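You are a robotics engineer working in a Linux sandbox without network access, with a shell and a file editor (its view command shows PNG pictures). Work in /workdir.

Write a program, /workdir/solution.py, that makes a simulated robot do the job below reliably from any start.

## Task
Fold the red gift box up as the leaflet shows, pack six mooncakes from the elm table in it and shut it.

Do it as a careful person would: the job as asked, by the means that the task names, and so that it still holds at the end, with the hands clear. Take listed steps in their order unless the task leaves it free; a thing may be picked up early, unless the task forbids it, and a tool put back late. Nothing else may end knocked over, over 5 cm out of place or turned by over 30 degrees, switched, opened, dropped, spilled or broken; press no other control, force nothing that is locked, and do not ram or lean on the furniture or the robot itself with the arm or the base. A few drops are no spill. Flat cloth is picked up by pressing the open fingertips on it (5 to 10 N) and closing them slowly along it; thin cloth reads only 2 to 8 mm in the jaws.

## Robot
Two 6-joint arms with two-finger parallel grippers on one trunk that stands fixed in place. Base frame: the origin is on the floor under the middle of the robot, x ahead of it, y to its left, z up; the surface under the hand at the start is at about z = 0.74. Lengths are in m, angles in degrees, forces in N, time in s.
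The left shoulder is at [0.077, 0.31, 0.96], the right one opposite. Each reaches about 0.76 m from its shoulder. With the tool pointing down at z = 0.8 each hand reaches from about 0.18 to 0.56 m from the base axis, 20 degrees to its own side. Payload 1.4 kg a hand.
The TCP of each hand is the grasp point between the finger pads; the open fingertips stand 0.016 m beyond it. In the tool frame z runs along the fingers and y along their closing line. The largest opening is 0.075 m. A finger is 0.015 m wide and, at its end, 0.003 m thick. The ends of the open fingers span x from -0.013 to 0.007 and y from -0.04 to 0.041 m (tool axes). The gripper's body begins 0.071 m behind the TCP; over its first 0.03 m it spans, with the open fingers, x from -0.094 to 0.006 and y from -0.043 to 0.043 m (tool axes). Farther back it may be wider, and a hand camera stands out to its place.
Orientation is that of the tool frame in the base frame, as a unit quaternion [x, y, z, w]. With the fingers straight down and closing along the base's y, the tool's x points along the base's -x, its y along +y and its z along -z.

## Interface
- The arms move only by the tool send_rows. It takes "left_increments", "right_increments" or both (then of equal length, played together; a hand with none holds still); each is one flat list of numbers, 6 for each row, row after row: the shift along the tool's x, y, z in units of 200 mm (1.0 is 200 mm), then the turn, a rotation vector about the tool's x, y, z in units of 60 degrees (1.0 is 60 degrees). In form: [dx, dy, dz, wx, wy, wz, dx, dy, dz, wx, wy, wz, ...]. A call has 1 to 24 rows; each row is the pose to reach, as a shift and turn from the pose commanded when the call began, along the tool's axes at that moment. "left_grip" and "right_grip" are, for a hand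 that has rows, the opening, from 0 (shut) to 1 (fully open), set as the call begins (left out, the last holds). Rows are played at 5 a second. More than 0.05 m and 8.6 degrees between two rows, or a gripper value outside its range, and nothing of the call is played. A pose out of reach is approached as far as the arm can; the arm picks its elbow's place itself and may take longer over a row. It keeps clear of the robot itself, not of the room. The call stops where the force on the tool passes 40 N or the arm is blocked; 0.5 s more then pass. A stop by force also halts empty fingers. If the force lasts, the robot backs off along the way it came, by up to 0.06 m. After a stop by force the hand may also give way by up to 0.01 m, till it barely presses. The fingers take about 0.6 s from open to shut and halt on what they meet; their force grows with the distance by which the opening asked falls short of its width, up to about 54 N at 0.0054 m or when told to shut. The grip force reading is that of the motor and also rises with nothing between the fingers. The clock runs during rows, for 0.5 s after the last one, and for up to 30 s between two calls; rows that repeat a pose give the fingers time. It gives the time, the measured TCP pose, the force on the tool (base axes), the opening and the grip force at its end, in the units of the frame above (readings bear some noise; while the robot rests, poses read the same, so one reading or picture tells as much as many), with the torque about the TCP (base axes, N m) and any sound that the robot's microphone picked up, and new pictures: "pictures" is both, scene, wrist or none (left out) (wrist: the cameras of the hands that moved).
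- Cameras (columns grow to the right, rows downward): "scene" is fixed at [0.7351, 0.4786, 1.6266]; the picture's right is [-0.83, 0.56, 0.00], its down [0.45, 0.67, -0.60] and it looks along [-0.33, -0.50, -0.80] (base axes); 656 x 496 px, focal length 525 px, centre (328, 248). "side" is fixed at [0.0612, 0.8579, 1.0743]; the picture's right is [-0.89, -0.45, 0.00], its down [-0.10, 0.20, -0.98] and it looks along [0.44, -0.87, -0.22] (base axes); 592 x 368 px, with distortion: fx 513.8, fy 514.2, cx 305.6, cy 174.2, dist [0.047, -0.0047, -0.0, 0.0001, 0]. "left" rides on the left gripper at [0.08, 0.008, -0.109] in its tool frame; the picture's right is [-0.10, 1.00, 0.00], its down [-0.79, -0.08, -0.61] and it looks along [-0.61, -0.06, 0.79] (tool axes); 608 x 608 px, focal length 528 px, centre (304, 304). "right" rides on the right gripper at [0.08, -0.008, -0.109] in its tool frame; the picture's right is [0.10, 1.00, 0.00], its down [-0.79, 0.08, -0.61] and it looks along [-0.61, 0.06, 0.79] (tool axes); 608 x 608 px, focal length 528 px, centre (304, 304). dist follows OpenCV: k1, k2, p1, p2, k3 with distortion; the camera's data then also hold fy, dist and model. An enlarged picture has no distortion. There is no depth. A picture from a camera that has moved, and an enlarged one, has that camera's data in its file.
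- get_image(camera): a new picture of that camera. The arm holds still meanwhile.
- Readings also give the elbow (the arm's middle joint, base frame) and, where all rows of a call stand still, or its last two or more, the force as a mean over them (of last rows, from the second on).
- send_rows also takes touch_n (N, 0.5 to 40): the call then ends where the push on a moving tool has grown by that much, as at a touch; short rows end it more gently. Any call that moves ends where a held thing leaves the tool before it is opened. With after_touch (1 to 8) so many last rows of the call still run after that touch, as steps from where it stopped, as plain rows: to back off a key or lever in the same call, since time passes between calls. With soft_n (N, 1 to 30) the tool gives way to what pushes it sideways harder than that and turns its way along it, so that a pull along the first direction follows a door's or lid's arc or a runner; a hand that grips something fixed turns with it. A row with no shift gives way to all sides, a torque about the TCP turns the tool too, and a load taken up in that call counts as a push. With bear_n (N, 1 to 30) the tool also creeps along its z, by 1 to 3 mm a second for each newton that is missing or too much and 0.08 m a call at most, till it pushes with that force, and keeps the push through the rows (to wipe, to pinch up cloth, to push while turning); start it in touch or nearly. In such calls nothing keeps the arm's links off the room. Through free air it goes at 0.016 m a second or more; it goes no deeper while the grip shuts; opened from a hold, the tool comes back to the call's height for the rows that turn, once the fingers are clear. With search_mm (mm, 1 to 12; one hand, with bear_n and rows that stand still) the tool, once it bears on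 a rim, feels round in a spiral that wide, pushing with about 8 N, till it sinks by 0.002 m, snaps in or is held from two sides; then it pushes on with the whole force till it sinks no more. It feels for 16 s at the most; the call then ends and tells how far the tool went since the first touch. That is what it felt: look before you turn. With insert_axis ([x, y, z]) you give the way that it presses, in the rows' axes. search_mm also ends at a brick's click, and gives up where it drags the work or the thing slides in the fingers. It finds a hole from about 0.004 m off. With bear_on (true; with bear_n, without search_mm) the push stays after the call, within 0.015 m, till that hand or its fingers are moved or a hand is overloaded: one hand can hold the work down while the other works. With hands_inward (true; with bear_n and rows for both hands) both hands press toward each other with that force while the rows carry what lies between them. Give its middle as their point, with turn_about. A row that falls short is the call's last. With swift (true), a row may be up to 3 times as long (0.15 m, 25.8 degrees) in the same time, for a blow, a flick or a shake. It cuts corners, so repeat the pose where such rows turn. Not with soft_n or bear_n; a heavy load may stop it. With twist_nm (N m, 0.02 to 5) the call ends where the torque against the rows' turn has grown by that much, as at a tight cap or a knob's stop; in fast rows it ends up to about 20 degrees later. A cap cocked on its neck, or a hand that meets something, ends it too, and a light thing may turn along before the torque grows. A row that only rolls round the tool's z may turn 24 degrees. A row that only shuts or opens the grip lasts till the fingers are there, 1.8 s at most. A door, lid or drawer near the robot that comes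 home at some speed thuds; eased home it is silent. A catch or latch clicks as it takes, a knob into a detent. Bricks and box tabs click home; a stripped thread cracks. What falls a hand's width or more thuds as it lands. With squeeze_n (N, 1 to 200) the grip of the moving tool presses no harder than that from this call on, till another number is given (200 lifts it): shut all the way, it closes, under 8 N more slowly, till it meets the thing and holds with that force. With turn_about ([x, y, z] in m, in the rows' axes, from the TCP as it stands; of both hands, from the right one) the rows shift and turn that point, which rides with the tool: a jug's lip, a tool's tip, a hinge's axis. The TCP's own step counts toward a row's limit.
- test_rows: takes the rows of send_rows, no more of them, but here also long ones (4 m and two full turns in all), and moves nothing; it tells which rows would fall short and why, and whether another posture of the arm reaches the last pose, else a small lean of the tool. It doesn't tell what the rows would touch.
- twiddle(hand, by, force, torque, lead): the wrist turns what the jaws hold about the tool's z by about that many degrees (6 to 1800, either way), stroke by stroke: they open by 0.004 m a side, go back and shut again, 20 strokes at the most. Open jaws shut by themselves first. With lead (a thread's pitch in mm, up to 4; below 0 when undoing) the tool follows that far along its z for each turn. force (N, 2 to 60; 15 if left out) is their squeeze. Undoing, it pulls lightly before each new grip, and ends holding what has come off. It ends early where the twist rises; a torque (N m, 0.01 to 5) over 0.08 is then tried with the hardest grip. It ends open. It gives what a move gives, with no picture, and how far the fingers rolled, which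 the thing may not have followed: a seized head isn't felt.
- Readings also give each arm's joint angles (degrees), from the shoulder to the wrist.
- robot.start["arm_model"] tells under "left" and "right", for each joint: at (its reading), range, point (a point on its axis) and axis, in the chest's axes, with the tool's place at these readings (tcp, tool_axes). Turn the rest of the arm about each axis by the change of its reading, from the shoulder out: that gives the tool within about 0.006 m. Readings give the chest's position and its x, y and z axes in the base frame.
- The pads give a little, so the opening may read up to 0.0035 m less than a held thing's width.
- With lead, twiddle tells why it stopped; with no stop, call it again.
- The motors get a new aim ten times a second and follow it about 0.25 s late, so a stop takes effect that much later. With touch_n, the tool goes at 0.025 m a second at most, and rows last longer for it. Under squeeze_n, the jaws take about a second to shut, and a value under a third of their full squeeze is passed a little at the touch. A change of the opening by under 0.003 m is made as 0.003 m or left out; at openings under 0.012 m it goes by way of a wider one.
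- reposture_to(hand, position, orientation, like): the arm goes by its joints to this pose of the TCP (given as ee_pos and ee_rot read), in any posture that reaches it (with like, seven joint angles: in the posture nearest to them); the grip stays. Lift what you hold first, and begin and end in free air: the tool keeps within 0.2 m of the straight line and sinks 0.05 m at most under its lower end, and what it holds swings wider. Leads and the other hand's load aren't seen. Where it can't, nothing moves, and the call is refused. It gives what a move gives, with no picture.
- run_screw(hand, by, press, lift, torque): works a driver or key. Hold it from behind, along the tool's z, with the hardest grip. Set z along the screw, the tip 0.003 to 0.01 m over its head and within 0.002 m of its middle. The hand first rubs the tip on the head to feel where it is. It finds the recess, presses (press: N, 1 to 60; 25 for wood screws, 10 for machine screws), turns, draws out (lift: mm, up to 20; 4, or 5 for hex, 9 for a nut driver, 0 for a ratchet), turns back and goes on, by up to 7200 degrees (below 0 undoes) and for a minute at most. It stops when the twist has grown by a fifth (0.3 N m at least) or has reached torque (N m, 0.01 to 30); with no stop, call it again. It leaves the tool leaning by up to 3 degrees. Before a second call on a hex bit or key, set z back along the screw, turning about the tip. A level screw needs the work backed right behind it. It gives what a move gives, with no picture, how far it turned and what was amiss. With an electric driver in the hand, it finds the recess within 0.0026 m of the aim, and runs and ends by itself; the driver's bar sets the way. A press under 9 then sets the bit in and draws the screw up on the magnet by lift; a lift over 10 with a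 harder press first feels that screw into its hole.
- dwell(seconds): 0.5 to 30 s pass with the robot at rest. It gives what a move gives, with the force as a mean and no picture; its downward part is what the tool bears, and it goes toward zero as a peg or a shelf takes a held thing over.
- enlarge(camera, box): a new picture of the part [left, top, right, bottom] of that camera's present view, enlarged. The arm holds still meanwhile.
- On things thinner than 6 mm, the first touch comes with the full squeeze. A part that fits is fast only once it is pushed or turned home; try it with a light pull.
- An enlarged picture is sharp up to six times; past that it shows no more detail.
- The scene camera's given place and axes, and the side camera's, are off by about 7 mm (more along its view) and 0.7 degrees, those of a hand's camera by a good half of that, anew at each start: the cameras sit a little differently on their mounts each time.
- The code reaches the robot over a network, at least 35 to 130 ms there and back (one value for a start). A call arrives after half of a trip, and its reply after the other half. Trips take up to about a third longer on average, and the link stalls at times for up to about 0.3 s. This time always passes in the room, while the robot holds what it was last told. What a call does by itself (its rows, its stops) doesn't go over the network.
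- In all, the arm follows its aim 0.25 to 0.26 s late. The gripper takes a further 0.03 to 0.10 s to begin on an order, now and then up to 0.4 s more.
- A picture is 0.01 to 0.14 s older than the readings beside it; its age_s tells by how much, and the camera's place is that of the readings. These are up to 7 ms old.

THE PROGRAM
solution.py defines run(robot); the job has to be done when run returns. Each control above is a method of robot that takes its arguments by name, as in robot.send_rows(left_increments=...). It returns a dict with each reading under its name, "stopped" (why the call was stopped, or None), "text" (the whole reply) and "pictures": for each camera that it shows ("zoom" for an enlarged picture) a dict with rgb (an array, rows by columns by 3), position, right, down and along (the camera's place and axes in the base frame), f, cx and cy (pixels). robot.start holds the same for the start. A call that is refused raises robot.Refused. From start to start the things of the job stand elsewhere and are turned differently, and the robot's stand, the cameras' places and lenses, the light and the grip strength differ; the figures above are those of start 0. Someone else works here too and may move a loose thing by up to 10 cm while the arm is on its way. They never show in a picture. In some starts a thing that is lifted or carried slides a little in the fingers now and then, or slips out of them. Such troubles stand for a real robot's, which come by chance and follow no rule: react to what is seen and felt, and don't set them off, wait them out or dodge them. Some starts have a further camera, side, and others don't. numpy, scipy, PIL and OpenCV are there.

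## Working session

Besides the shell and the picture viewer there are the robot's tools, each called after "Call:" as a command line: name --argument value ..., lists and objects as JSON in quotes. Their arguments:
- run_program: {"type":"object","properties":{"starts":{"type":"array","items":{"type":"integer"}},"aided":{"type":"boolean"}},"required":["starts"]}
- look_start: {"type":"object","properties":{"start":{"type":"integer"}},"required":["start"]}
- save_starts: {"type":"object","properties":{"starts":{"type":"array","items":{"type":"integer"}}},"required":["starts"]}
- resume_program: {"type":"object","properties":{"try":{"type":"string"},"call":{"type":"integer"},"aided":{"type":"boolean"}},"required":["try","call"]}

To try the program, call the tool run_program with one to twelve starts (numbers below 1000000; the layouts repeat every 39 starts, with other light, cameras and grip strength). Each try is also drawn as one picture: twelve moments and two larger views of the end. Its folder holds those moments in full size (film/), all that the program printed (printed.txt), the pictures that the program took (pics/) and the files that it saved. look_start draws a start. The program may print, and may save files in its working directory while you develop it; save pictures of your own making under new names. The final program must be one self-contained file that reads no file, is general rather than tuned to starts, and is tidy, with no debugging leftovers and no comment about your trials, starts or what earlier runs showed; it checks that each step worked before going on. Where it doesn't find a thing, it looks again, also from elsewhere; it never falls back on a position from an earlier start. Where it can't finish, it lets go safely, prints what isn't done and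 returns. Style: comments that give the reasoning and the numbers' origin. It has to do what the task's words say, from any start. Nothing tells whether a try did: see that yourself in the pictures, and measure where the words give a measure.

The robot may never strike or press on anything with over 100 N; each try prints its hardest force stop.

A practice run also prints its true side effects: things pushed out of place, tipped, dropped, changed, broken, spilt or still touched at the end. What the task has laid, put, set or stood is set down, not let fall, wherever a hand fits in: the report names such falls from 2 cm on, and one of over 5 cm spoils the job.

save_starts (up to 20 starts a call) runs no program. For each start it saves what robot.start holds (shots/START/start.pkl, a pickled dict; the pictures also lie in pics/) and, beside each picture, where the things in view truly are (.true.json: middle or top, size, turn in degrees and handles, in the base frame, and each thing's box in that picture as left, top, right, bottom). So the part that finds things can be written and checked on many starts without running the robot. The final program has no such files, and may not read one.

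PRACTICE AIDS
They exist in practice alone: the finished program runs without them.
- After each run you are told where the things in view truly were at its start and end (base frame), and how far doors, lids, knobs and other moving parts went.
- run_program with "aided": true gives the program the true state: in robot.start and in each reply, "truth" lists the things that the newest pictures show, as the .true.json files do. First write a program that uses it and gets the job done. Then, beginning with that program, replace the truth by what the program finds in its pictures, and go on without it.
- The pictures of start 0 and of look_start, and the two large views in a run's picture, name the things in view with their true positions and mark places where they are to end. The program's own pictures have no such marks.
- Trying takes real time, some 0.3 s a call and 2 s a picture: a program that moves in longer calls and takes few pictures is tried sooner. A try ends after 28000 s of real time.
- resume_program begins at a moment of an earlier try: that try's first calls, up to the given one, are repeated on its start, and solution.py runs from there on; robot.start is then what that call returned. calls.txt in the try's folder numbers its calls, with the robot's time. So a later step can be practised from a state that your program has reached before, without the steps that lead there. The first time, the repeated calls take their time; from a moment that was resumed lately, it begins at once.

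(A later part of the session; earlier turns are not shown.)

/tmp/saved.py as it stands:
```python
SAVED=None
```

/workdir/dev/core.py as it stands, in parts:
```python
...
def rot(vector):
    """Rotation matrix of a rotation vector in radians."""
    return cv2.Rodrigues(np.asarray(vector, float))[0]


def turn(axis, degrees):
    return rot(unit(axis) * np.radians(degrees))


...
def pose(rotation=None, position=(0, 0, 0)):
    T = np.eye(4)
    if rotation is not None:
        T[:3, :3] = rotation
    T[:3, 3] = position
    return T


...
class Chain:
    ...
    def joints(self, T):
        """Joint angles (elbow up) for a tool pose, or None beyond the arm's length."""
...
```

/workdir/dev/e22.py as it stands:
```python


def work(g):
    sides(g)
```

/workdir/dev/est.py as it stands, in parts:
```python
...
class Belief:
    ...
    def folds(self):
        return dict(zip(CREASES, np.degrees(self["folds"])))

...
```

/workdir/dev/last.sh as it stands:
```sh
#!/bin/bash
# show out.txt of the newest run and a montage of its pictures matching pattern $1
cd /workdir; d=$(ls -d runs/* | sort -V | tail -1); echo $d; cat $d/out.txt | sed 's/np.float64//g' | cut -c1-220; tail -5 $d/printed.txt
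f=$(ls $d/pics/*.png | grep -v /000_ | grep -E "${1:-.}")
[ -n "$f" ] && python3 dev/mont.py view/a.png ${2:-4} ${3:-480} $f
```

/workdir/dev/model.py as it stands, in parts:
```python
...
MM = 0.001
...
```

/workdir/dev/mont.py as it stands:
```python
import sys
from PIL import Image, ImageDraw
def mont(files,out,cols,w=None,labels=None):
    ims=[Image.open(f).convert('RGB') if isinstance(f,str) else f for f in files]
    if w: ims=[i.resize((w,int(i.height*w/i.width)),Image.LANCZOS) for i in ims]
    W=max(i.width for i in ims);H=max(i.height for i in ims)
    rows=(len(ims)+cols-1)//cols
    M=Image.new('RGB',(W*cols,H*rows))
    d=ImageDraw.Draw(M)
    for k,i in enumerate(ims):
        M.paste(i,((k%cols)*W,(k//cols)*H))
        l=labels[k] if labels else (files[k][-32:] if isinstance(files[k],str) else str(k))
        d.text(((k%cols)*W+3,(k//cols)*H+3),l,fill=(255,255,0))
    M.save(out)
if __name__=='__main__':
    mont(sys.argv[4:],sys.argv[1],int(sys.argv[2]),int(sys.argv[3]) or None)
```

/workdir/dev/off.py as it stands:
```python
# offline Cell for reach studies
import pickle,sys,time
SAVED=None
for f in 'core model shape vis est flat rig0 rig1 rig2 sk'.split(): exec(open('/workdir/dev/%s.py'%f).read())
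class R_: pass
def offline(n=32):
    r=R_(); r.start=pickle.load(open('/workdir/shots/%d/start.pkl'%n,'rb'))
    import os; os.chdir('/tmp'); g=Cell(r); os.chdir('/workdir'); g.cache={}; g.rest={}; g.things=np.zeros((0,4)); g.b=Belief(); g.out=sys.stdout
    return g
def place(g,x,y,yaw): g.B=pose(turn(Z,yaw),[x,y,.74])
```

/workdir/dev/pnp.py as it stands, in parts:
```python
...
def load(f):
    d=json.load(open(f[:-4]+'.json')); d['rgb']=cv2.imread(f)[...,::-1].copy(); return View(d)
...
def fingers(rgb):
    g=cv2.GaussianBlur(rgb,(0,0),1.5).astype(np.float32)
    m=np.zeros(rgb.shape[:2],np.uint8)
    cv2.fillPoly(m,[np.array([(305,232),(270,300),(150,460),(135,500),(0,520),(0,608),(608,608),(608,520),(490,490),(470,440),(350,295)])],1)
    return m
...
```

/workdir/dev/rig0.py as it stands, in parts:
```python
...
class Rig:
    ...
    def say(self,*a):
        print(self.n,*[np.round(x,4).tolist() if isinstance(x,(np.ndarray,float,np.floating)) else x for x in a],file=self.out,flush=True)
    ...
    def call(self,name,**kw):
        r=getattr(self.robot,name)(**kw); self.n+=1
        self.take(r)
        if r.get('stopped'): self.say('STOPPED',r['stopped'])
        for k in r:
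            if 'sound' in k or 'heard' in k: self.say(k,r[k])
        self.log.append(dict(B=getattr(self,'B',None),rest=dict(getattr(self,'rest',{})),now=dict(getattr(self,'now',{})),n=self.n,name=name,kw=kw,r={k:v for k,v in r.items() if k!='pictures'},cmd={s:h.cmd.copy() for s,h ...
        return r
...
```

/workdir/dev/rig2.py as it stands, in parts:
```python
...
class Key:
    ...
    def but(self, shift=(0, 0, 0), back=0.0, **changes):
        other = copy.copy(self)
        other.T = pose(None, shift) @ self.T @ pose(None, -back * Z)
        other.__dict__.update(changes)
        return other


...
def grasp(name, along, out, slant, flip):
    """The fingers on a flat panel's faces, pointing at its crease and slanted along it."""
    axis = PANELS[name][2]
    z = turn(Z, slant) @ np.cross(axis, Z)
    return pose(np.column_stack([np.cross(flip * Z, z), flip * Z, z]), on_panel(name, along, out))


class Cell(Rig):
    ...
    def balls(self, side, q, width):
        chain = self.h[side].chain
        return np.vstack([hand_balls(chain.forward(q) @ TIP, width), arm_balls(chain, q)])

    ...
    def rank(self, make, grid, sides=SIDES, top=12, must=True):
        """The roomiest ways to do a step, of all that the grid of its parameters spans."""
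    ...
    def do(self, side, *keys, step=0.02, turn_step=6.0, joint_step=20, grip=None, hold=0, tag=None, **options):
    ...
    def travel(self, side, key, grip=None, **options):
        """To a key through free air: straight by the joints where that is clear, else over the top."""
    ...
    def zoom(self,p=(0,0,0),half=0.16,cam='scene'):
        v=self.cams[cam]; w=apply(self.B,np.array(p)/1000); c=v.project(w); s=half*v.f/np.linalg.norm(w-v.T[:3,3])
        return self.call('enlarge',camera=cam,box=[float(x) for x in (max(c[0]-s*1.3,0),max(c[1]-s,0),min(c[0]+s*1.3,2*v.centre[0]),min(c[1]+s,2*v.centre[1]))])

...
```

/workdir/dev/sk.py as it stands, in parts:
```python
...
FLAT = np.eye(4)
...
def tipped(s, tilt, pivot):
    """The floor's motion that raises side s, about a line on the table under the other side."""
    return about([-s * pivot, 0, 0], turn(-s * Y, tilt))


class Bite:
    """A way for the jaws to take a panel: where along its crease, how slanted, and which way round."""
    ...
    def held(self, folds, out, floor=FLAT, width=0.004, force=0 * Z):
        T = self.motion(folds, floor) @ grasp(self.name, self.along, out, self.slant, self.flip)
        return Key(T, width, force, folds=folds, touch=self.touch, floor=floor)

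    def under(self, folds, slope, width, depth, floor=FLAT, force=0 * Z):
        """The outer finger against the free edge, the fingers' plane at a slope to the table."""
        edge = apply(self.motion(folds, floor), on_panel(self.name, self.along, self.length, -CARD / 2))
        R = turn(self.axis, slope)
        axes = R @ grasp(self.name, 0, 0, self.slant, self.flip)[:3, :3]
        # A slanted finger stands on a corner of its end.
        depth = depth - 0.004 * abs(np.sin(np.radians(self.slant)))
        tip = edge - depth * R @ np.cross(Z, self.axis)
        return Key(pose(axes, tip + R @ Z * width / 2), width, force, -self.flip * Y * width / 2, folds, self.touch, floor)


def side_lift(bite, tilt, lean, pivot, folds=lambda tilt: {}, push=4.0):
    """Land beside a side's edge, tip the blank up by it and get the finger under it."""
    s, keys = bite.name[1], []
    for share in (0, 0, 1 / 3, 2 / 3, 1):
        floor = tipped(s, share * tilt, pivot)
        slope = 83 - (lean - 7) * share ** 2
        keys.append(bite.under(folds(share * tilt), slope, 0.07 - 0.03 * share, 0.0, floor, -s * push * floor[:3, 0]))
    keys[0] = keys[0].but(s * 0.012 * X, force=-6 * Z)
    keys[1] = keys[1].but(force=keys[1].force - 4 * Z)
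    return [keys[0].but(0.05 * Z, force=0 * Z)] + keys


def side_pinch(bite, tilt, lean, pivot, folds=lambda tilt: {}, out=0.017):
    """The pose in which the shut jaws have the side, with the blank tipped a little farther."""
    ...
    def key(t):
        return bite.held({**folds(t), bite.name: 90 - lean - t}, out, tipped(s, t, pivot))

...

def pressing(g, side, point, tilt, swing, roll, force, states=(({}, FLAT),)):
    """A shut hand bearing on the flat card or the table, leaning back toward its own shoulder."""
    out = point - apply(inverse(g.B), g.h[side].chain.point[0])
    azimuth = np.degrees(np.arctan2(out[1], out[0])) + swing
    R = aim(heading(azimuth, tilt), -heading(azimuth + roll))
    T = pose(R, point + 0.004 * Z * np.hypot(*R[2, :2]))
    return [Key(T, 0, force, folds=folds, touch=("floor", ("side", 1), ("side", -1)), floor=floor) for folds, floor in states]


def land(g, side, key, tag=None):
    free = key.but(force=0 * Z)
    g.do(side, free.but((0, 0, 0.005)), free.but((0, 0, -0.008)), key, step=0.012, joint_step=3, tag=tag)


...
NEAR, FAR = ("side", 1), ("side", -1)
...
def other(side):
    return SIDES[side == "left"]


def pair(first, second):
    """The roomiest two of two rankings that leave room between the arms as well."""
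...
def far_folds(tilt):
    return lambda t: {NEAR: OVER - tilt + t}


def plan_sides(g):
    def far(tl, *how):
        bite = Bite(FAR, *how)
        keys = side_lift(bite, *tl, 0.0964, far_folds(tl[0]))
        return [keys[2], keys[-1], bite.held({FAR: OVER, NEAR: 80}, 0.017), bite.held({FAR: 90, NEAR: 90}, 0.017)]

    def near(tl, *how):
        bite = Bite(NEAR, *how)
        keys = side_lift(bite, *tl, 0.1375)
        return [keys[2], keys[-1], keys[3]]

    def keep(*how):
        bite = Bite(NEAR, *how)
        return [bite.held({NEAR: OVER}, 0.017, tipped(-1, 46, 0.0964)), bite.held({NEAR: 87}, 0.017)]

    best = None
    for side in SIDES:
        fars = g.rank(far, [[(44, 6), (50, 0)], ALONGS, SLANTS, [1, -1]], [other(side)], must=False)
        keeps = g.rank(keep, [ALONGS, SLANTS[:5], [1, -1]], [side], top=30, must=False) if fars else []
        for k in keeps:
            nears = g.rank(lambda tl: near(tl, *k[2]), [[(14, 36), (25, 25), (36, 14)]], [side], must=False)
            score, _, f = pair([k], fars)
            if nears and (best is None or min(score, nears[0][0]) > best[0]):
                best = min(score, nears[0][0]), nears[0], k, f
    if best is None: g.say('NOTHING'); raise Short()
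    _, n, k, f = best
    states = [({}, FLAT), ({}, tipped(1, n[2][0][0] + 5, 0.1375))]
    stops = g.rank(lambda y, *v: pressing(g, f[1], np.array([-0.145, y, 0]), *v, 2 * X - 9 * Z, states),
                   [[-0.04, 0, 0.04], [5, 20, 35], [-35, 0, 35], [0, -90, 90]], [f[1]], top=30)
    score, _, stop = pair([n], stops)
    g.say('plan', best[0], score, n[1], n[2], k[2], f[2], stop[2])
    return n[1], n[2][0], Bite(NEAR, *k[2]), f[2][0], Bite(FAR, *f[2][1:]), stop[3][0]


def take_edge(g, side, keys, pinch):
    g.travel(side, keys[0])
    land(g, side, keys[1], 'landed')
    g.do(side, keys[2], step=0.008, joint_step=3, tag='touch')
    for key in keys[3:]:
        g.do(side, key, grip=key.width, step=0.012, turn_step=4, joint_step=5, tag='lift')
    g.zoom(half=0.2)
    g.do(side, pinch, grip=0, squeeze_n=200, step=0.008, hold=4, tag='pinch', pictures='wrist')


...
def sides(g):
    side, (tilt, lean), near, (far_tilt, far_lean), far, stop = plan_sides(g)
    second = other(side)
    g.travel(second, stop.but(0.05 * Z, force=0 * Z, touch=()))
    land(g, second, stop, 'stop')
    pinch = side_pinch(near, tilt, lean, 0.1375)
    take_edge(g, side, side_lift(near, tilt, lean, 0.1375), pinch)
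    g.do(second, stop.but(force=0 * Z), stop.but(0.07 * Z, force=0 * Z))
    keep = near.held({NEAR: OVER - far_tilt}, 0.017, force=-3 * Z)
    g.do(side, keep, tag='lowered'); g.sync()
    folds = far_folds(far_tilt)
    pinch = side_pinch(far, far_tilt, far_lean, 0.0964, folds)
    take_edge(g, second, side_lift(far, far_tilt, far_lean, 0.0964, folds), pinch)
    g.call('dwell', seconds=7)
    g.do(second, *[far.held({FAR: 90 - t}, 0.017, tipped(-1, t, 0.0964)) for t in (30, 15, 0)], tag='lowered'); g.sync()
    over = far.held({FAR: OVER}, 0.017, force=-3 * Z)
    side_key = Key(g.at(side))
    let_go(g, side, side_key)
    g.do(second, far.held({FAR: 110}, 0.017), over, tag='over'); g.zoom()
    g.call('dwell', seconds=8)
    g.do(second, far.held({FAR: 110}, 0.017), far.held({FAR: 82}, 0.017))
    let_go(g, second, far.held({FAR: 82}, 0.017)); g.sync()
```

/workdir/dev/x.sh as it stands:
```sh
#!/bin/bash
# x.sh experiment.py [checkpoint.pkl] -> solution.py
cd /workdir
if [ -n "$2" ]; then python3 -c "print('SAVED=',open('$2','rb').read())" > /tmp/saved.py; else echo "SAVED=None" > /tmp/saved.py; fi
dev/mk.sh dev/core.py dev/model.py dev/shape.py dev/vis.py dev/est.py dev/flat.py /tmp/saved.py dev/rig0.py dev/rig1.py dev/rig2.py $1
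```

View /workdir/view/a.png

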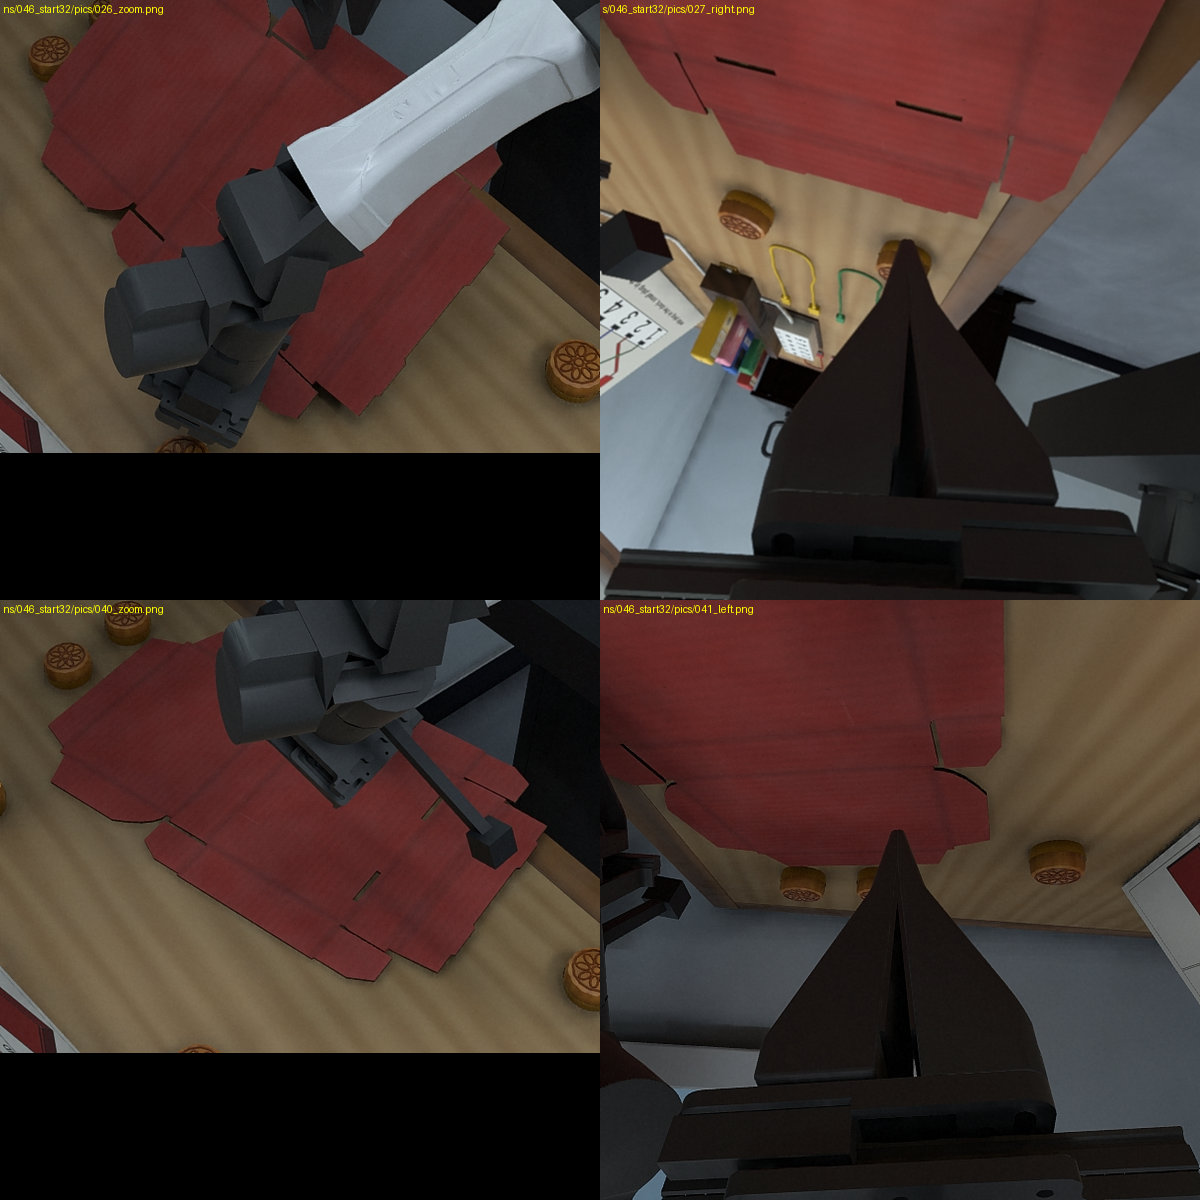

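```bash
cd /workdir; python3 - <<'E'
s=open('dev/sk.py').read()
a=s.index('def side_lift'); b=s.index('def pressing')
s=s[:a]+'''def side_lift(bite, tilt, lean, pivot, folds=lambda tilt: {}, push=4.0):
    """Land beside a side's edge, tip the blank up by it and let it slide in between the fingers."""
    s, keys = bite.name[1], []
    for share, width, depth in ((0, 70, 0), (0, 70, 0), (1 / 3, 50, 0), (2 / 3, 30, 0), (1, 17, 0), (1, 17, 20)):
        floor = tipped(s, share * tilt, pivot)
        slope = 83 - (lean - 7) * share
        keys.append(bite.under(folds(share * tilt), slope, width * MM, depth * MM, floor, -s * push * floor[:3, 0]))
    keys[0] = keys[0].but(s * 0.012 * X, force=-6 * Z)
    keys[1] = keys[1].but(force=keys[1].force - 4 * Z)
    return [keys[0].but(0.05 * Z, force=0 * Z)] + keys


'''+s[b:]
s=s.replace("[(44, 6), (50, 0)]","[(55, 10), (63, 2)]").replace("[(14, 36), (25, 25), (36, 14)]","[(25, 40), (35, 30), (45, 20)]")
s=s.replace("tipped(-1, 46, 0.0964)), bite.held({NEAR: 87}, 0.017)]","tipped(-1, 59, 0.0964)), bite.held({NEAR: 74}, 0.017)]")
s=s.replace("keys = side_lift(bite, *tl, 0.0964, far_folds(tl[0]))\n        return [keys[2], keys[-1],","keys = side_lift(bite, *tl, 0.0964, far_folds(tl[0]))\n        return [keys[2], keys[-2],")
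s=s.replace("return [keys[2], keys[-1], keys[3]]","return [keys[2], keys[-2], keys[3]]")
s=s.replace("[[-0.04, 0, 0.04], [5, 20, 35]","[[-k[2][0], -k[2][0] / 2], [5, 20, 35]")
s=s.replace("def take_edge(g, side, keys, pinch):","def take_edge(g, side, keys):")
s=s.replace("""    g.zoom(half=0.2)
    g.do(side, pinch, grip=0, squeeze_n=200, step=0.008, hold=4, tag='pinch', pictures='wrist')""","""    g.call('get_image', camera=side)
    g.do(side, key.but(force=key.force / 2), grip=0, squeeze_n=200, hold=3, tag='pinch', pictures='wrist')""")
s=s.replace("    pinch = side_pinch(near, tilt, lean, 0.1375)\n","").replace("0.1375), pinch)","0.1375))").replace("    pinch = side_pinch(far, far_tilt, far_lean, 0.0964, folds)\n","").replace("0.0964, folds), pinch)","0.0964, folds))")
s=s.replace("g.do(side, keep, tag='lowered')","g.do(side, near.held({NEAR: 50}, 0.017, tipped(1, tilt / 2, 0.1375)), keep, tag='lowered')").replace("for t in (30, 15, 0)]","for t in (45, 30, 15, 0)]")
open('dev/sk.py','w').write(s)
E
dev/x.sh "dev/sk.py dev/e22.py" runs/046_start32/cp_cal.pkl
```

```text
(no output)
```

Call:
resume_program --try "046_start32" --call 10 --aided true

```text
start 32: the program ran to its end; ended at 110 s after 35 calls; force stops 0; side effects: none; picture: runs/047_start32/film.png
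truly, at the start (base frame, m): red gift box middle [0.422, 0.037, 0.741], turned -179.0 degrees; mooncake middle [0.487, -0.297, 0.753], turned -10.0 degrees; red gift box inside top [0.422, 0.035, 0.743], turned -179.0 degrees; mooncake middle [0.638, -0.2, 0.753], turned 44.0 degrees; mooncake middle [0.501, 0.286, 0.753], turned -73.0 degrees; mooncake middle [0.642, 0.145, 0.753], turned 20.0 degrees; mooncake middle [0.407, -0.313, 0.753], turned -39.0 degrees; mooncake middle [0.353, 0.274, 0.753], turned -104.0 degrees; red gift box right lid wing middle [0.317, -0.152, 0.741], turned to 0.0 degrees (shut 90.0, open 0.0); red gift box right back ear middle [0.306, -0.059, 0.741], turned to 0.0 degrees (shut 90.0, open 0.0); red gift box lid middle [0.425, -0.147, 0.741], turned to 0.0 degrees (shut 90.0, open 0.0); red gift box back wall middle [0.423, -0.058, 0.741], turned to -0.0 degrees (shut 90.0, open 0.0); red gift box right side middle [0.305, 0.035, 0.741], turned to 0.0 degrees (shut 90.0, open 0.0); red gift box lid flap middle [0.426, -0.233, 0.741], turned to 0.0 degrees (shut 90.0, open 0.0); green lead middle [0.393, 0.445, 0.742]; wide green plug middle [0.372, 0.559, 0.744], turned -107.0 degrees
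truly, at the end (base frame, m): red gift box middle [0.412, 0.043, 0.742], turned -176.0 degrees; mooncake middle [0.487, -0.297, 0.753], turned -10.0 degrees; red gift box inside top [0.412, 0.042, 0.743], turned -176.0 degrees; mooncake middle [0.638, -0.2, 0.753], turned 44.0 degrees; mooncake middle [0.501, 0.286, 0.753], turned -73.0 degrees; mooncake middle [0.642, 0.145, 0.753], turned 20.0 degrees; mooncake middle [0.407, -0.313, 0.753], turned -39.0 degrees; mooncake middle [0.353, 0.274, 0.753], turned -104.0 degrees; red gift box right back ear middle [0.302, -0.058, 0.742], turned to 1.3 degrees (shut 90.0, open 0.0); red gift box left side middle [0.529, 0.051, 0.742], turned to 0.9 degrees (shut 90.0, open 0.0); red gift box right side middle [0.295, 0.035, 0.742], turned to 0.0 degrees (shut 90.0, open 0.0); red gift box left front ear middle [0.522, 0.147, 0.742], turned to 0.7 degrees (shut 90.0, open 0.0); red gift box right lid wing middle [0.318, -0.151, 0.742], turned to 1.4 degrees (shut 90.0, open 0.0); red gift box back wall middle [0.419, -0.051, 0.742], turned to -0.0 degrees (shut 90.0, open 0.0); red gift box left back ear middle [0.535, -0.043, 0.742], turned to 0.1 degrees (shut 90.0, open 0.0); red gift box front wall middle [0.406, 0.138, 0.742], turned to 0.1 degrees (shut 90.0, open 0.0)
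truly, parts that move: red gift box right lid wing turns from 90 (shut) to 0 (open) degrees: 0 at the start, 0 to 1.5 on the way, 1.4 at the end; red gift box right back ear turns from 90 (shut) to 0 (open) degrees: 0 at the start, 0 to 1.3 on the way, 1.3 at the end; red gift box lid turns from 90 (shut) to 0 (open) degrees: 0 at the start, 0 to 0 on the way, 0 at the end; red gift box back wall turns from 90 (shut) to 0 (open) degrees: -0 at the start, -0.8 to 3.8 on the way, -0 at the end; red gift box right side turns from 90 (shut) to 0 (open) degrees: 0 at the start, 0 to 14.6 on the way, 0 at the end; red gift box lid flap turns from 90 (shut) to 0 (open) degrees: 0 at the start, 0 to 0 on the way, 0 at the end; red gift box right front ear turns from 90 (shut) to 0 (open) degrees: 0 at the start, 0 to 1.1 on the way, 1.1 at the end; red gift box front wall turns from 90 (shut) to 0 (open) degrees: -0 at the start, -0 to 0.9 on the way, 0.1 at the end
```

```bash
cd /workdir; dev/last.sh 'right|left|zoom' 3 400
```

```text
runs/047_start32
10 plan 1.0008 -0.1048 right [(45, 20)] [-0.045, 35, -1] [(63, 2), 0, 35, -1] [0.0225, 20, 0, 90]
12 stop l err [5, 0, -4] F [2, 0, -8] w 0 46 box [0, 1] 0 (0, 0) 
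14 landed r err [1, 1, 4] F [-2, -3, -11] w 70 0 box [0, 1] 0 (0, 0) 
15 touch r err [9, 2, 2] F [-7, -2, -10] w 70 3 box [0, 1] 0 (0, 0) 
16 lift r err [-2, 7, -5] F [-3, 0, 1] w 50 1 box [-6, 3] 1 (31, 13) 
17 lift r err [-1, 5, -4] F [-3, 0, -1] w 31 1 box [-20, 1] 0 (65, 28) bw=-1
18 lift r err [6, 6, -10] F [-3, 0, -1] w 17 1 box [-39, 0] 0 (91, 42) bw=-1
19 lift r err [24, 4, -7] F [-7, -2, -6] w 17 3 box [-33, -1] 0 (84, 38) bw=-1
21 pinch r err [1, 4, 0] F [-2, -1, -2] w 0 46 box [-1, 1] 0 (1, 0) fw=1 lfe=1 rbe=1 wt=1
23 lowered r err [7, 12, -8] F [-2, -2, -5] w 0 46 box [-2, 0] 0 (1, 0) lfe=1 rbe=1 rlw=1
24 sync [0.424, 0.038] -179 rlw=1 rbe=1 fw=1 wt=1 lfe=1
26 landed l err [-1, 1, 0] F [1, 0, -6] w 70 0 box [0, 0] 0 (0, 0) fw=1 lfe=1 rbe=1 rlw=1
27 touch l err [0, 1, 1] F [5, 0, -4] w 70 2 box [0, 0] 0 (0, 0) fw=1 lfe=1 rbe=1 rlw=1
28 lift l err [10, -13, -16] F [3, 1, 1] w 50 1 box [17, -5] 4 (26, 15) bw=4 fw=1 lfe=1 ls=2 rbe=1 rlw=2 rs=15
29 lift l err [27, -6, -16] F [0, 0, 0] w 30 0 box [13, -6] 4 (1, 0) ls=1 rbe=1 rfe=1 rlw=1 rs=1
30 lift l err [17, -7, -16] F [0, 0, 0] w 17 0 box [13, -6] 4 (1, 0) rbe=1 rfe=1 rlw=1 rs=1 wt=1
31 lift l err [19, -8, -16] F [0, 0, 0] w 17 0 box [13, -6] 4 (1, 0) rbe=1 rfe=1 rlw=1 rs=1 wt=1
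33 pinch l err [10, -5, -9] F [0, 0, 0] w 0 46 box [13, -6] 4 (1, 0) rbe=1 rfe=1 rlw=1 rs=1 wt=1
35 lowered l err [-1, 2, 4] F [0, 0, -1] w 0 47 box [13, -6] 4 (0, 0) lfe=1 ls=1 rbe=1 rlw=1 rs=1
36 sync [0.411, 0.044] -175 rlw=1 rbe=1 rs=1 rfe=1 wt=1 lfe=1 ls=1
39 over l err [4, -3, -5] F [-2, 1, -4] w 0 46 box [-1, 1] -1 (0, 0) lfe=1 ls=1 rbe=1 wt=1
45 sync [0.412, 0.043] -176 rlw=1 rbe=1 rfe=1 wt=1 lfe=1 ls=1
45 real 156 cpu 5
45 checkpoint end call 45
```

View /workdir/view/a.png

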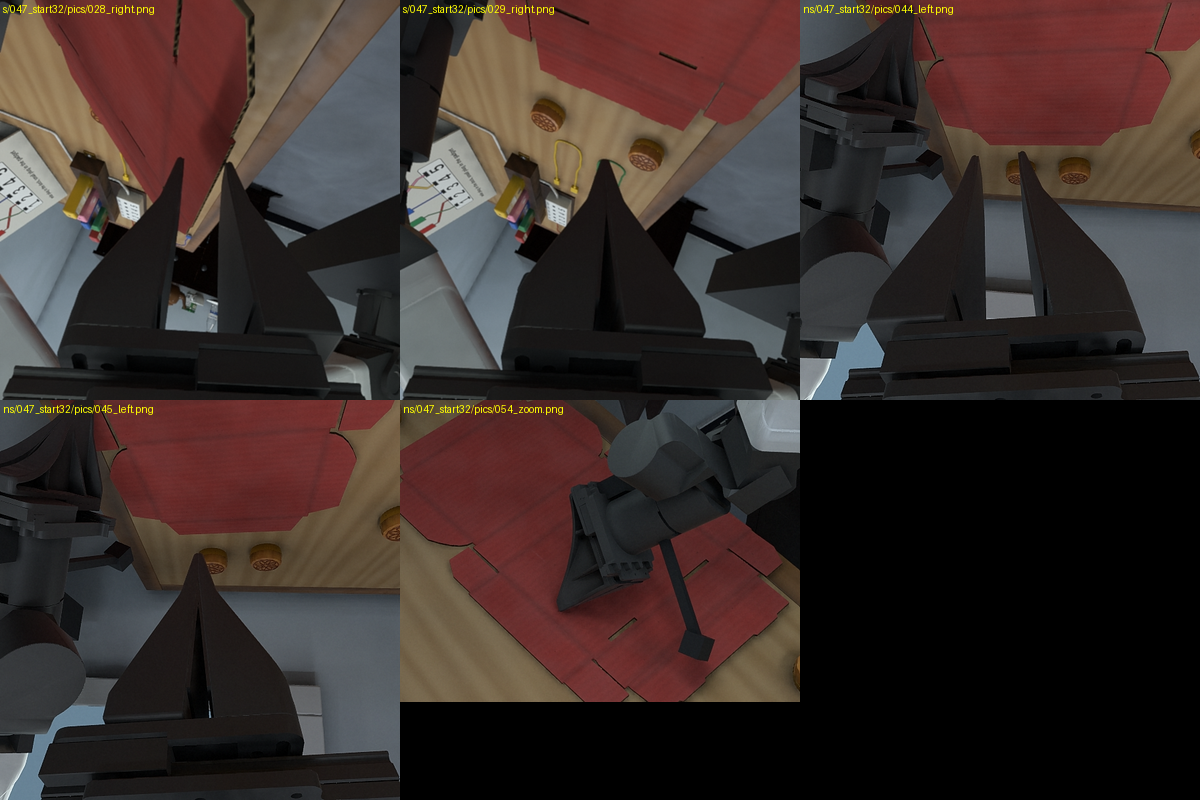

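```bash
cd /workdir
python3 - <<'E'
s=open('dev/sk.py').read()
s=s.replace('''floor=FLAT, force=0 * Z):
        """The outer''','''floor=FLAT, force=0 * Z, slant=1, skew=0):
        """The outer''')
s=s.replace('''        R = turn(self.axis, slope)
        axes = R @ grasp(self.name, 0, 0, self.slant, self.flip)[:3, :3]''','''        R = turn(self.axis, slope) @ turn(np.cross(Z, self.axis), skew * np.sign(self.slant))
        axes = R @ grasp(self.name, 0, 0, slant * self.slant, self.flip)[:3, :3]''')
s=s.replace("np.radians(self.slant)))","np.radians(slant * self.slant)))")
a=s.index('def side_lift'); b=s.index('def pressing')
s=s[:a]+'''def side_lift(bite, tilt, lean, pivot, folds=lambda tilt: {}, push=4.0):
    """Land beside a side's edge, tip the blank up by it and let it slide in between the fingers."""
    s, keys = bite.name[1], []
    for share, width, depth, slant, skew in ((0, 70, 0, 0, -6), (0, 70, 0, 0, -6), (0.15, 60, 0, 0, -6), (0.2, 60, 0, 1, -6), (0.3, 50, 0, 1, 5),
                                (2 / 3, 30, 0, 1, 0), (1, 17, 0, 1, 0), (1, 17, 20, 1, 0)):
        floor = tipped(s, share * tilt, pivot)
        slope = 83 - (lean - 7) * share ** 2
        keys.append(bite.under(folds(share * tilt), slope, width * MM, depth * MM, floor, -s * push * floor[:3, 0], slant, skew))
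    keys[0] = keys[0].but(s * 0.012 * X, force=-6 * Z)
    keys[1] = keys[1].but(force=keys[1].force - 4 * Z)
    return [keys[0].but(0.05 * Z, force=0 * Z)] + keys


'''+s[b:]
open('dev/sk.py','w').write(s)
E
cat > dev/e23.py <<'E'


def work(g):
    def near(tl, *how):
        keys = side_lift(Bite(NEAR, *how), *tl, 0.1375)
        return [keys[2], keys[-2], keys[4]]
    found = g.rank(near, [[(30, 30)], [0, -0.03, 0.03], [-30, 30], [1, -1]])
    states = [({}, FLAT), ({}, tipped(1, 30, 0.1375))]
    stops = g.rank(lambda y, *v: pressing(g, 'left', np.array([-0.145, y, 0]), *v, 2 * X - 9 * Z, states),
                   [[0], [5, 20, 35], [-35, 0, 35], [0, -90, 90]], ['left'], top=30)
    score, n, stop = pair(found, stops); g.say(score, n[:3], stop[:3]); stop = stop[3][0]
    side = n[1]; second = other(side); near = Bite(NEAR, *n[2][1:])
    g.travel(second, stop.but(0.05 * Z, force=0 * Z, touch=()))
    land(g, second, stop, 'stop')
    take_edge(g, side, side_lift(near, 30, 30, 0.1375))
    g.do(second, stop.but(force=0 * Z), stop.but(0.07 * Z, force=0 * Z))
    g.do(side, near.held({NEAR: 50}, 0.017, tipped(1, 15, 0.1375)), near.held({NEAR: 80}, 0.017, force=-3*Z), tag='lowered', pictures='wrist')
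E
dev/x.sh "dev/sk.py dev/e23.py" runs/046_start32/cp_cal.pkl
```

```text
(no output)
```

Call:
resume_program --try "046_start32" --call 10 --aided true

```text
start 32: the program ran to its end; ended at 43 s after 4 calls; force stops 0; side effects: none; picture: runs/048_start32/film.png
truly, at the start (base frame, m): red gift box middle [0.422, 0.037, 0.741], turned -179.0 degrees; mooncake middle [0.487, -0.297, 0.753], turned -10.0 degrees; red gift box inside top [0.422, 0.035, 0.743], turned -179.0 degrees; mooncake middle [0.638, -0.2, 0.753], turned 44.0 degrees; mooncake middle [0.501, 0.286, 0.753], turned -73.0 degrees; mooncake middle [0.642, 0.145, 0.753], turned 20.0 degrees; mooncake middle [0.407, -0.313, 0.753], turned -39.0 degrees; mooncake middle [0.353, 0.274, 0.753], turned -104.0 degrees; red gift box right lid wing middle [0.317, -0.152, 0.741], turned to 0.0 degrees (shut 90.0, open 0.0); red gift box right back ear middle [0.306, -0.059, 0.741], turned to 0.0 degrees (shut 90.0, open 0.0); red gift box lid middle [0.425, -0.147, 0.741], turned to 0.0 degrees (shut 90.0, open 0.0); red gift box back wall middle [0.423, -0.058, 0.741], turned to -0.0 degrees (shut 90.0, open 0.0); red gift box right side middle [0.305, 0.035, 0.741], turned to 0.0 degrees (shut 90.0, open 0.0); red gift box lid flap middle [0.426, -0.233, 0.741], turned to 0.0 degrees (shut 90.0, open 0.0); green lead middle [0.393, 0.445, 0.742]; wide green plug middle [0.372, 0.559, 0.744], turned -107.0 degrees
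truly, at the end (base frame, m): red gift box middle [0.422, 0.037, 0.741], turned -179.0 degrees; mooncake middle [0.487, -0.297, 0.753], turned -10.0 degrees; red gift box inside top [0.422, 0.035, 0.743], turned -179.0 degrees; mooncake middle [0.638, -0.2, 0.753], turned 44.0 degrees; mooncake middle [0.501, 0.286, 0.753], turned -73.0 degrees; mooncake middle [0.642, 0.145, 0.753], turned 20.0 degrees; mooncake middle [0.407, -0.313, 0.753], turned -39.0 degrees; mooncake middle [0.353, 0.274, 0.753], turned -104.0 degrees; red gift box left side middle [0.539, 0.039, 0.741], turned to 0.0 degrees (shut 90.0, open 0.0); red gift box left front ear middle [0.537, 0.135, 0.741], turned to 0.0 degrees (shut 90.0, open 0.0); red gift box left back ear middle [0.54, -0.055, 0.741], turned to 0.0 degrees (shut 90.0, open 0.0); red gift box right back ear middle [0.306, -0.059, 0.741], turned to 0.0 degrees (shut 90.0, open 0.0); red gift box right side middle [0.305, 0.035, 0.741], turned to 0.0 degrees (shut 90.0, open 0.0); red gift box back wall middle [0.423, -0.058, 0.741], turned to -0.0 degrees (shut 90.0, open 0.0); red gift box right lid wing middle [0.317, -0.152, 0.741], turned to 0.0 degrees (shut 90.0, open 0.0); red gift box front wall middle [0.42, 0.132, 0.741], turned to -0.0 degrees (shut 90.0, open 0.0)
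truly, parts that move: red gift box right lid wing turns from 90 (shut) to 0 (open) degrees: 0 at the start, 0 to 0 on the way, 0 at the end; red gift box right back ear turns from 90 (shut) to 0 (open) degrees: 0 at the start, 0 to 0 on the way, 0 at the end; red gift box lid turns from 90 (shut) to 0 (open) degrees: 0 at the start, 0 to 0 on the way, 0 at the end; red gift box back wall turns from 90 (shut) to 0 (open) degrees: -0 at the start, -0 to -0 on the way, -0 at the end; red gift box right side turns from 90 (shut) to 0 (open) degrees: 0 at the start, 0 to 0 on the way, 0 at the end; red gift box lid flap turns from 90 (shut) to 0 (open) degrees: 0 at the start, 0 to 0 on the way, 0 at the end; red gift box right front ear turns from 90 (shut) to 0 (open) degrees: 0 at the start, 0 to 0 on the way, 0 at the end; red gift box left side turns from 90 (shut) to 0 (open) degrees: 0 at the start, 0 to 0 on the way, 0 at the end
```

```bash
cd /workdir; dev/last.sh 'right|left|zoom' 3 400
```

```text
runs/048_start32
10 0.6932 ((1.1349373671289287), 'right', [(30, 30), -0.03, 30, -1]) (1.2, 'left', [0, 20, 0, 90])
12 stop l err [4, 0, -4] F [2, 0, -8] w 0 46 box [0, 1] 0 (0, 0) 
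13 SHORT ['row 16 (row 16: the arm would meet the other arm; short by 0.021 m and 4.0 degrees)']
14 real 23 cpu 3
14 checkpoint end call 14
```

View /workdir/view/a.png

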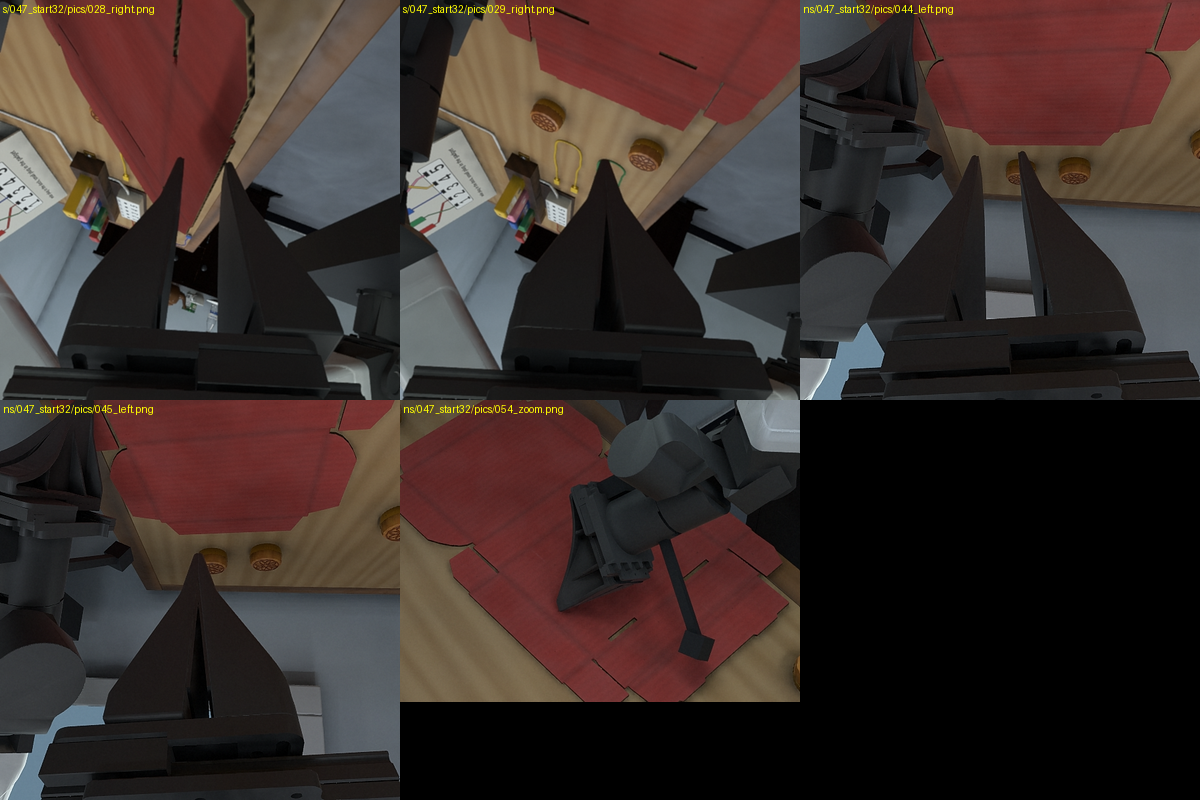

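```bash
cd /workdir; sed -i 's#^f=\$(ls#rm -f view/a.png; f=$(ls#' dev/last.sh; cat > /tmp/t.py <<'E'
exec(open('/workdir/dev/off.py').read())
g=offline()
import glob
for d in sorted(glob.glob('runs/04[8]*')):
    L=pickle.load(open(d+'/log.pkl','rb'))
    for i,e in enumerate(L):
        bad=[v for k,v in e['r'].items() if 'out of reach' in k]
        if bad:
            print(bad); p=L[i-1]['cmd']
            s='right' if 'right_increments' in e['kw'] else 'left'
            rows=np.array(e['kw'][s+'_increments']).reshape(-1,6)
            o=g.balls(other(s),g.h[other(s)].chain.joints(p[other(s)]),0)
            for k,r in enumerate(rows):
                T=p[s]@pose(rot(r[3:]*np.radians(60)),r[:3]*.2); b=g.balls(s,g.h[s].chain.joints(T),.07)
                D=cdist(b[:,:3],o[:,:3])-b[:,3:]-o[:,3]; ij=np.unravel_index(D.argmin(),D.shape)
                if k>10: print(k+1,D.min().round(3),ij,b[ij[0]].round(3),o[ij[1]].round(3),len(b))
E
python3 /tmp/t.py
```

```text
['row 16 (row 16: the arm would meet the other arm; short by 0.021 m and 4.0 degrees)']
12 0.102 (np.int64(35), np.int64(94)) [ 0.365 -0.038  0.926  0.011] [ 0.448 -0.012  0.824  0.022] 107
13 0.077 (np.int64(71), np.int64(94)) [ 0.425 -0.048  0.925  0.011] [ 0.448 -0.012  0.824  0.022] 107
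14 0.064 (np.int64(53), np.int64(94)) [ 0.385 -0.055  0.873  0.004] [ 0.448 -0.012  0.824  0.022] 107
15 0.062 (np.int64(45), np.int64(94)) [ 0.366 -0.026  0.848  0.003] [ 0.448 -0.012  0.824  0.022] 107
16 0.069 (np.int64(98), np.int64(102)) [0.287 0.043 1.074 0.04 ] [0.339 0.18  1.045 0.04 ] 107
17 0.067 (np.int64(98), np.int64(102)) [0.287 0.043 1.048 0.04 ] [0.339 0.18  1.045 0.04 ] 107
```

```bash
cd /workdir; cat dev/e21.py dev/e19.py; sed -n 1,30p dev/fitcol2.py; grep -l test_rows runs/*/calls.txt
```

```text
def work(g):
    name=('side',1)
    for side in ('right',):
      g.park(SIDES[side=='left'])
      for slant,flip,hard,sq in [(0,1,25,19),(0,-1,25,19),(0,1,18,14),(0,1,18,19),(12,1,25,19),(-12,1,25,19),(12,-1,25,19),(-12,-1,25,19),(25,1,22,17),(-25,1,22,17),(25,-1,22,17),(-25,-1,22,17),(0,1,25,12),(0,1,25,26)]:
        keys=rolling_pinch(name,0,0.0,slant,flip,22,hard)
        rm=g.room(side,[keys[2],keys[-1]],explain=True)
        if rm[0]<0: g.say('skip',slant,flip,rm); continue
        g.travel(side,keys[0],pictures='wrist')
        g.do(side,keys[1],keys[1].but((0,0,-0.007)),step=0.012); g.do(side,keys[2],step=0.015)
        e=((g.at(side)-keys[2].T)[:3,3]*1000).round()
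        g.do(side,keys[3],grip=0.0,squeeze_n=sq,hold=5); w=[round(g.h[side].width*1000)]; a=[]
        for k in keys[4:]:
            g.do(side,k,turn_step=3); w.append(round(g.h[side].width*1000)); a.append(round(g.now.get(name,-1)))
        g.do(side,keys[3].but(force=0*Z),turn_step=7); g.do(side,keys[1],grip=0.074,squeeze_n=200); g.do(side,keys[0],pictures='wrist')
        g.B=truth_box(g.last)
        g.say(slant,flip,hard,sq,'cam down' if keys[2].T[2,0]<-0.1 else 'cam up' if keys[2].T[2,0]>0.1 else '','err',e,'w',w,'angles',a,'rest',g.now.get(name),g.B[:2,3])
def work(g):
    for s in (1,-1):
        for k in range(4):
            if g.rest.get(('side',s),0)>25: break
            side_first(g,s)
        else: return
        side_deep(g,s)
    g.sync()
import sys,pickle; sys.path.insert(0,'dev')
from core import *
np.set_printoptions(precision=1,suppress=True,linewidth=200)
S,model,chest=pickle.load(open('/tmp/S.pkl','rb'))
ch={s:Chain(model[s],chest) for s in SIDES}
tool=np.array([(0,40,6,10),(-14,46,-25,24),(-20,46,-60,26),(-65,42,-68,28),(-44,0,-115,34),(-44,0,-160,36),(30,0,-130,18),(90,0,-120,22)],float)
names=['tip','mid','base','heel','cyl','wrist','stalk','cam','m5','m5b','j4','f1','f2','f3','elbow','u1','u2']
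def spheres(side,q):
    c=ch[side]; p,a=c.lines(q); T=c.forward(q); w=apply(T,c.wrist_in_tool)
    pts=[apply(T,tool[:,:3]/1000),apply(T,tool[:4,:3]*[1,-1,1]/1000),[w+.04*a[4],w+.07*a[4],p[3]],[p[3]+(p[2]-p[3])*u for u in(.2,.45,.7,1)],[p[2]+(p[1]-p[2])*u for u in(.33,.66)]]
    return np.vstack(pts)
idx=np.array(list(range(8))+list(range(4))+list(range(8,17)))
r0=np.array(list(tool[:,3])+[32,32,38,34,34,36,45,36,36])/1000
def prep(conf): return [spheres(s,conf[s]) for s in SIDES]
OKs=np.array([prep(s[1]) for s in S]); BAD=np.array([prep(s[2]) for s in S]); why=np.array([s[0][-5:] for s in S])
def arm(P,r): 
    d=np.linalg.norm(P[:,0,:,None]-P[:,1,None],axis=-1)-r[idx][:,None]-r[idx][None]; d=d.reshape(len(P),-1); return d.min(1),d.argmin(1)
def body(P,r,b):
    p=P[:,:,:15]; dx=p[...,0]-b[0]; dz=np.maximum(b[1]-p[...,2],p[...,2]-b[2])
    d=np.hypot(np.maximum(dx,0),np.maximum(dz,0))+np.minimum(np.maximum(dx,dz),0)
    d2=np.hypot(p[...,0]-b[3],p[...,1])-b[4]
    d3=np.hypot(p[...,0]-.06,abs(p[...,1])-.3); d3=np.hypot(d3,np.maximum(p[...,2]-.96,0))-b[5]
    D=np.stack([d,d2,d3],-1)-r[idx][:15,None]
    own=np.linalg.norm(P[:,:,:15,None]-P[:,:,None,-2:],axis=-1).min(-1)-r[idx][:15]-b[6]
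    D=np.concatenate([D,own[...,None]],-1).reshape(len(P),-1); return D.min(1),D.argmin(1)
b0=np.array([.12,.83,.89,0,.04,.05,.036])
A=why=='r arm'; Bd=why==' body'
def res(x):
    r,b=x[:17],x[17:]
    return np.concatenate([np.minimum(arm(OKs,r)[0],0),np.minimum(body(OKs,r,b)[0],0),np.maximum(arm(BAD[A],r)[0],0),np.maximum(body(BAD[Bd],r,b)[0],0),0.15*(x-np.r_[r0+.01,b0])])*1000
runs/005_start1/calls.txt
runs/015_start32/calls.txt
runs/033_start32/calls.txt
```

```bash
cd /workdir; sed -n 30,54p dev/fitcol2.py; cat dev/fitcol.py; ls -la /tmp/S.pkl; grep -n "def work" -A28 runs/033_start32/solution.py | tail -32
```

```text
    return np.concatenate([np.minimum(arm(OKs,r)[0],0),np.minimum(body(OKs,r,b)[0],0),np.maximum(arm(BAD[A],r)[0],0),np.maximum(body(BAD[Bd],r,b)[0],0),0.15*(x-np.r_[r0+.01,b0])])*1000
x=least_squares(res,np.r_[r0+.01,b0],loss='soft_l1',f_scale=3,x_scale=.01).x; r,b=x[:17],x[17:]
print(dict(zip(names,(r*1000).round().astype(int).tolist())),b*1000)
pc=[0,1,5,25,50,75,95,99,100]
print('arm ok ',np.percentile(arm(OKs,r)[0]*1000,pc)); print('arm bad',np.percentile(arm(BAD[A],r)[0]*1000,pc))
print('body ok ',np.percentile(body(OKs,r,b)[0]*1000,pc)); print('body bad',np.percentile(body(BAD[Bd],r,b)[0]*1000,pc))
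d,k=arm(BAD[A],r)
for i in np.argsort(-d)[:12]: print(round(d[i]*1000),names[idx[k[i]//21]],names[idx[k[i]%21]],end=' | ')
d,k=body(BAD[Bd],r,b); print()
for i in np.argsort(-d)[:12]: print(round(d[i]*1000),names[idx[k[i]//4%15]],k[i]%4,[s for s,m in zip(S,Bd) if m][i][2][SIDES[k[i]//60]].round())
print('raw')
d,k=arm(BAD[A],r0); print(np.percentile(d*1000,pc)); d0,k0=arm(OKs,r0); print(np.percentile(d0*1000,pc))
import collections
D=collections.defaultdict(list)
for a,b_ in zip(d,k): D[tuple(sorted((names[idx[b_//21]],names[idx[b_%21]])))].append(round(a*1000))
for kk,v in sorted(D.items(),key=lambda kv:-len(kv[1]))[:25]: print(kk,sorted(v))
for i in np.argsort(d0)[:14]: print(round(d0[i]*1000),names[idx[k0[i]//21]],names[idx[k0[i]%21]],S[i][0][-8:],end=' | ')
print('TXT')
import glob,re
out=pickle.load(open(glob.glob('runs/033*/tests.pkl')[0],'rb'))[0]
print(collections.Counter(t[:60] for (tg,t),s in zip(out,S) if s[0]=='ok').most_common(6))
for i in np.argsort(d0)[:4]: print(out[i][1][:300],{s:(T[:3,3]*1000,T[:3,2]*10) for s,T in out[i][0].items()},S[i][1])
print(collections.Counter(tuple(s[3]) for s in S if 'arm' in s[0][-4:]))
for side in (['left'],['right'],['left','right']):
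    m=np.array([s[3]==side for s in S])[A]; print(side,np.percentile(d[m]*1000,pc))
import sys,pickle,glob,re; sys.path.insert(0,'dev')
from core import *
np.set_printoptions(precision=3,suppress=True,linewidth=200)
out,cmd,model,chest=pickle.load(open(glob.glob('runs/033*/tests.pkl')[0],'rb'))
ch={s:Chain(model[s],chest) for s in SIDES}
c=ch['left']; q=np.array([0,90,90,0,0,0.]); q=c.joints(pose(aim(-Z,-X),[.35,.3,.8])); print(q,c.range); p,a=c.lines(q); print(p,a,c.wrist_in_tool)
S=[]
for tg,t in out:
    m=re.findall(r'(\w+) hand would fall short: .*?\(row (\d+): (.*?);(?: short by ([\d.]+) m and ([\d.]+))?',t)
    first=min([int(x[1]) for x in m],default=25); why=[x[2] for x in m if int(x[1])==first]
    conf=lambda k:{s:ch[s].joints(blend(cmd[s],tg[s],k/24) if s in tg else cmd[s]) for s in SIDES}
    S.append((why[0] if why else 'ok',conf(first-1),conf(min(first,24)),[x[0] for x in m if int(x[1])==first]))
import collections; print(collections.Counter(s[0] for s in S))
pickle.dump((S,model,chest),open('/tmp/S.pkl','wb'))
-rw-r--r-- 1 agent agent 321492 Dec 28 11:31 /tmp/S.pkl
```

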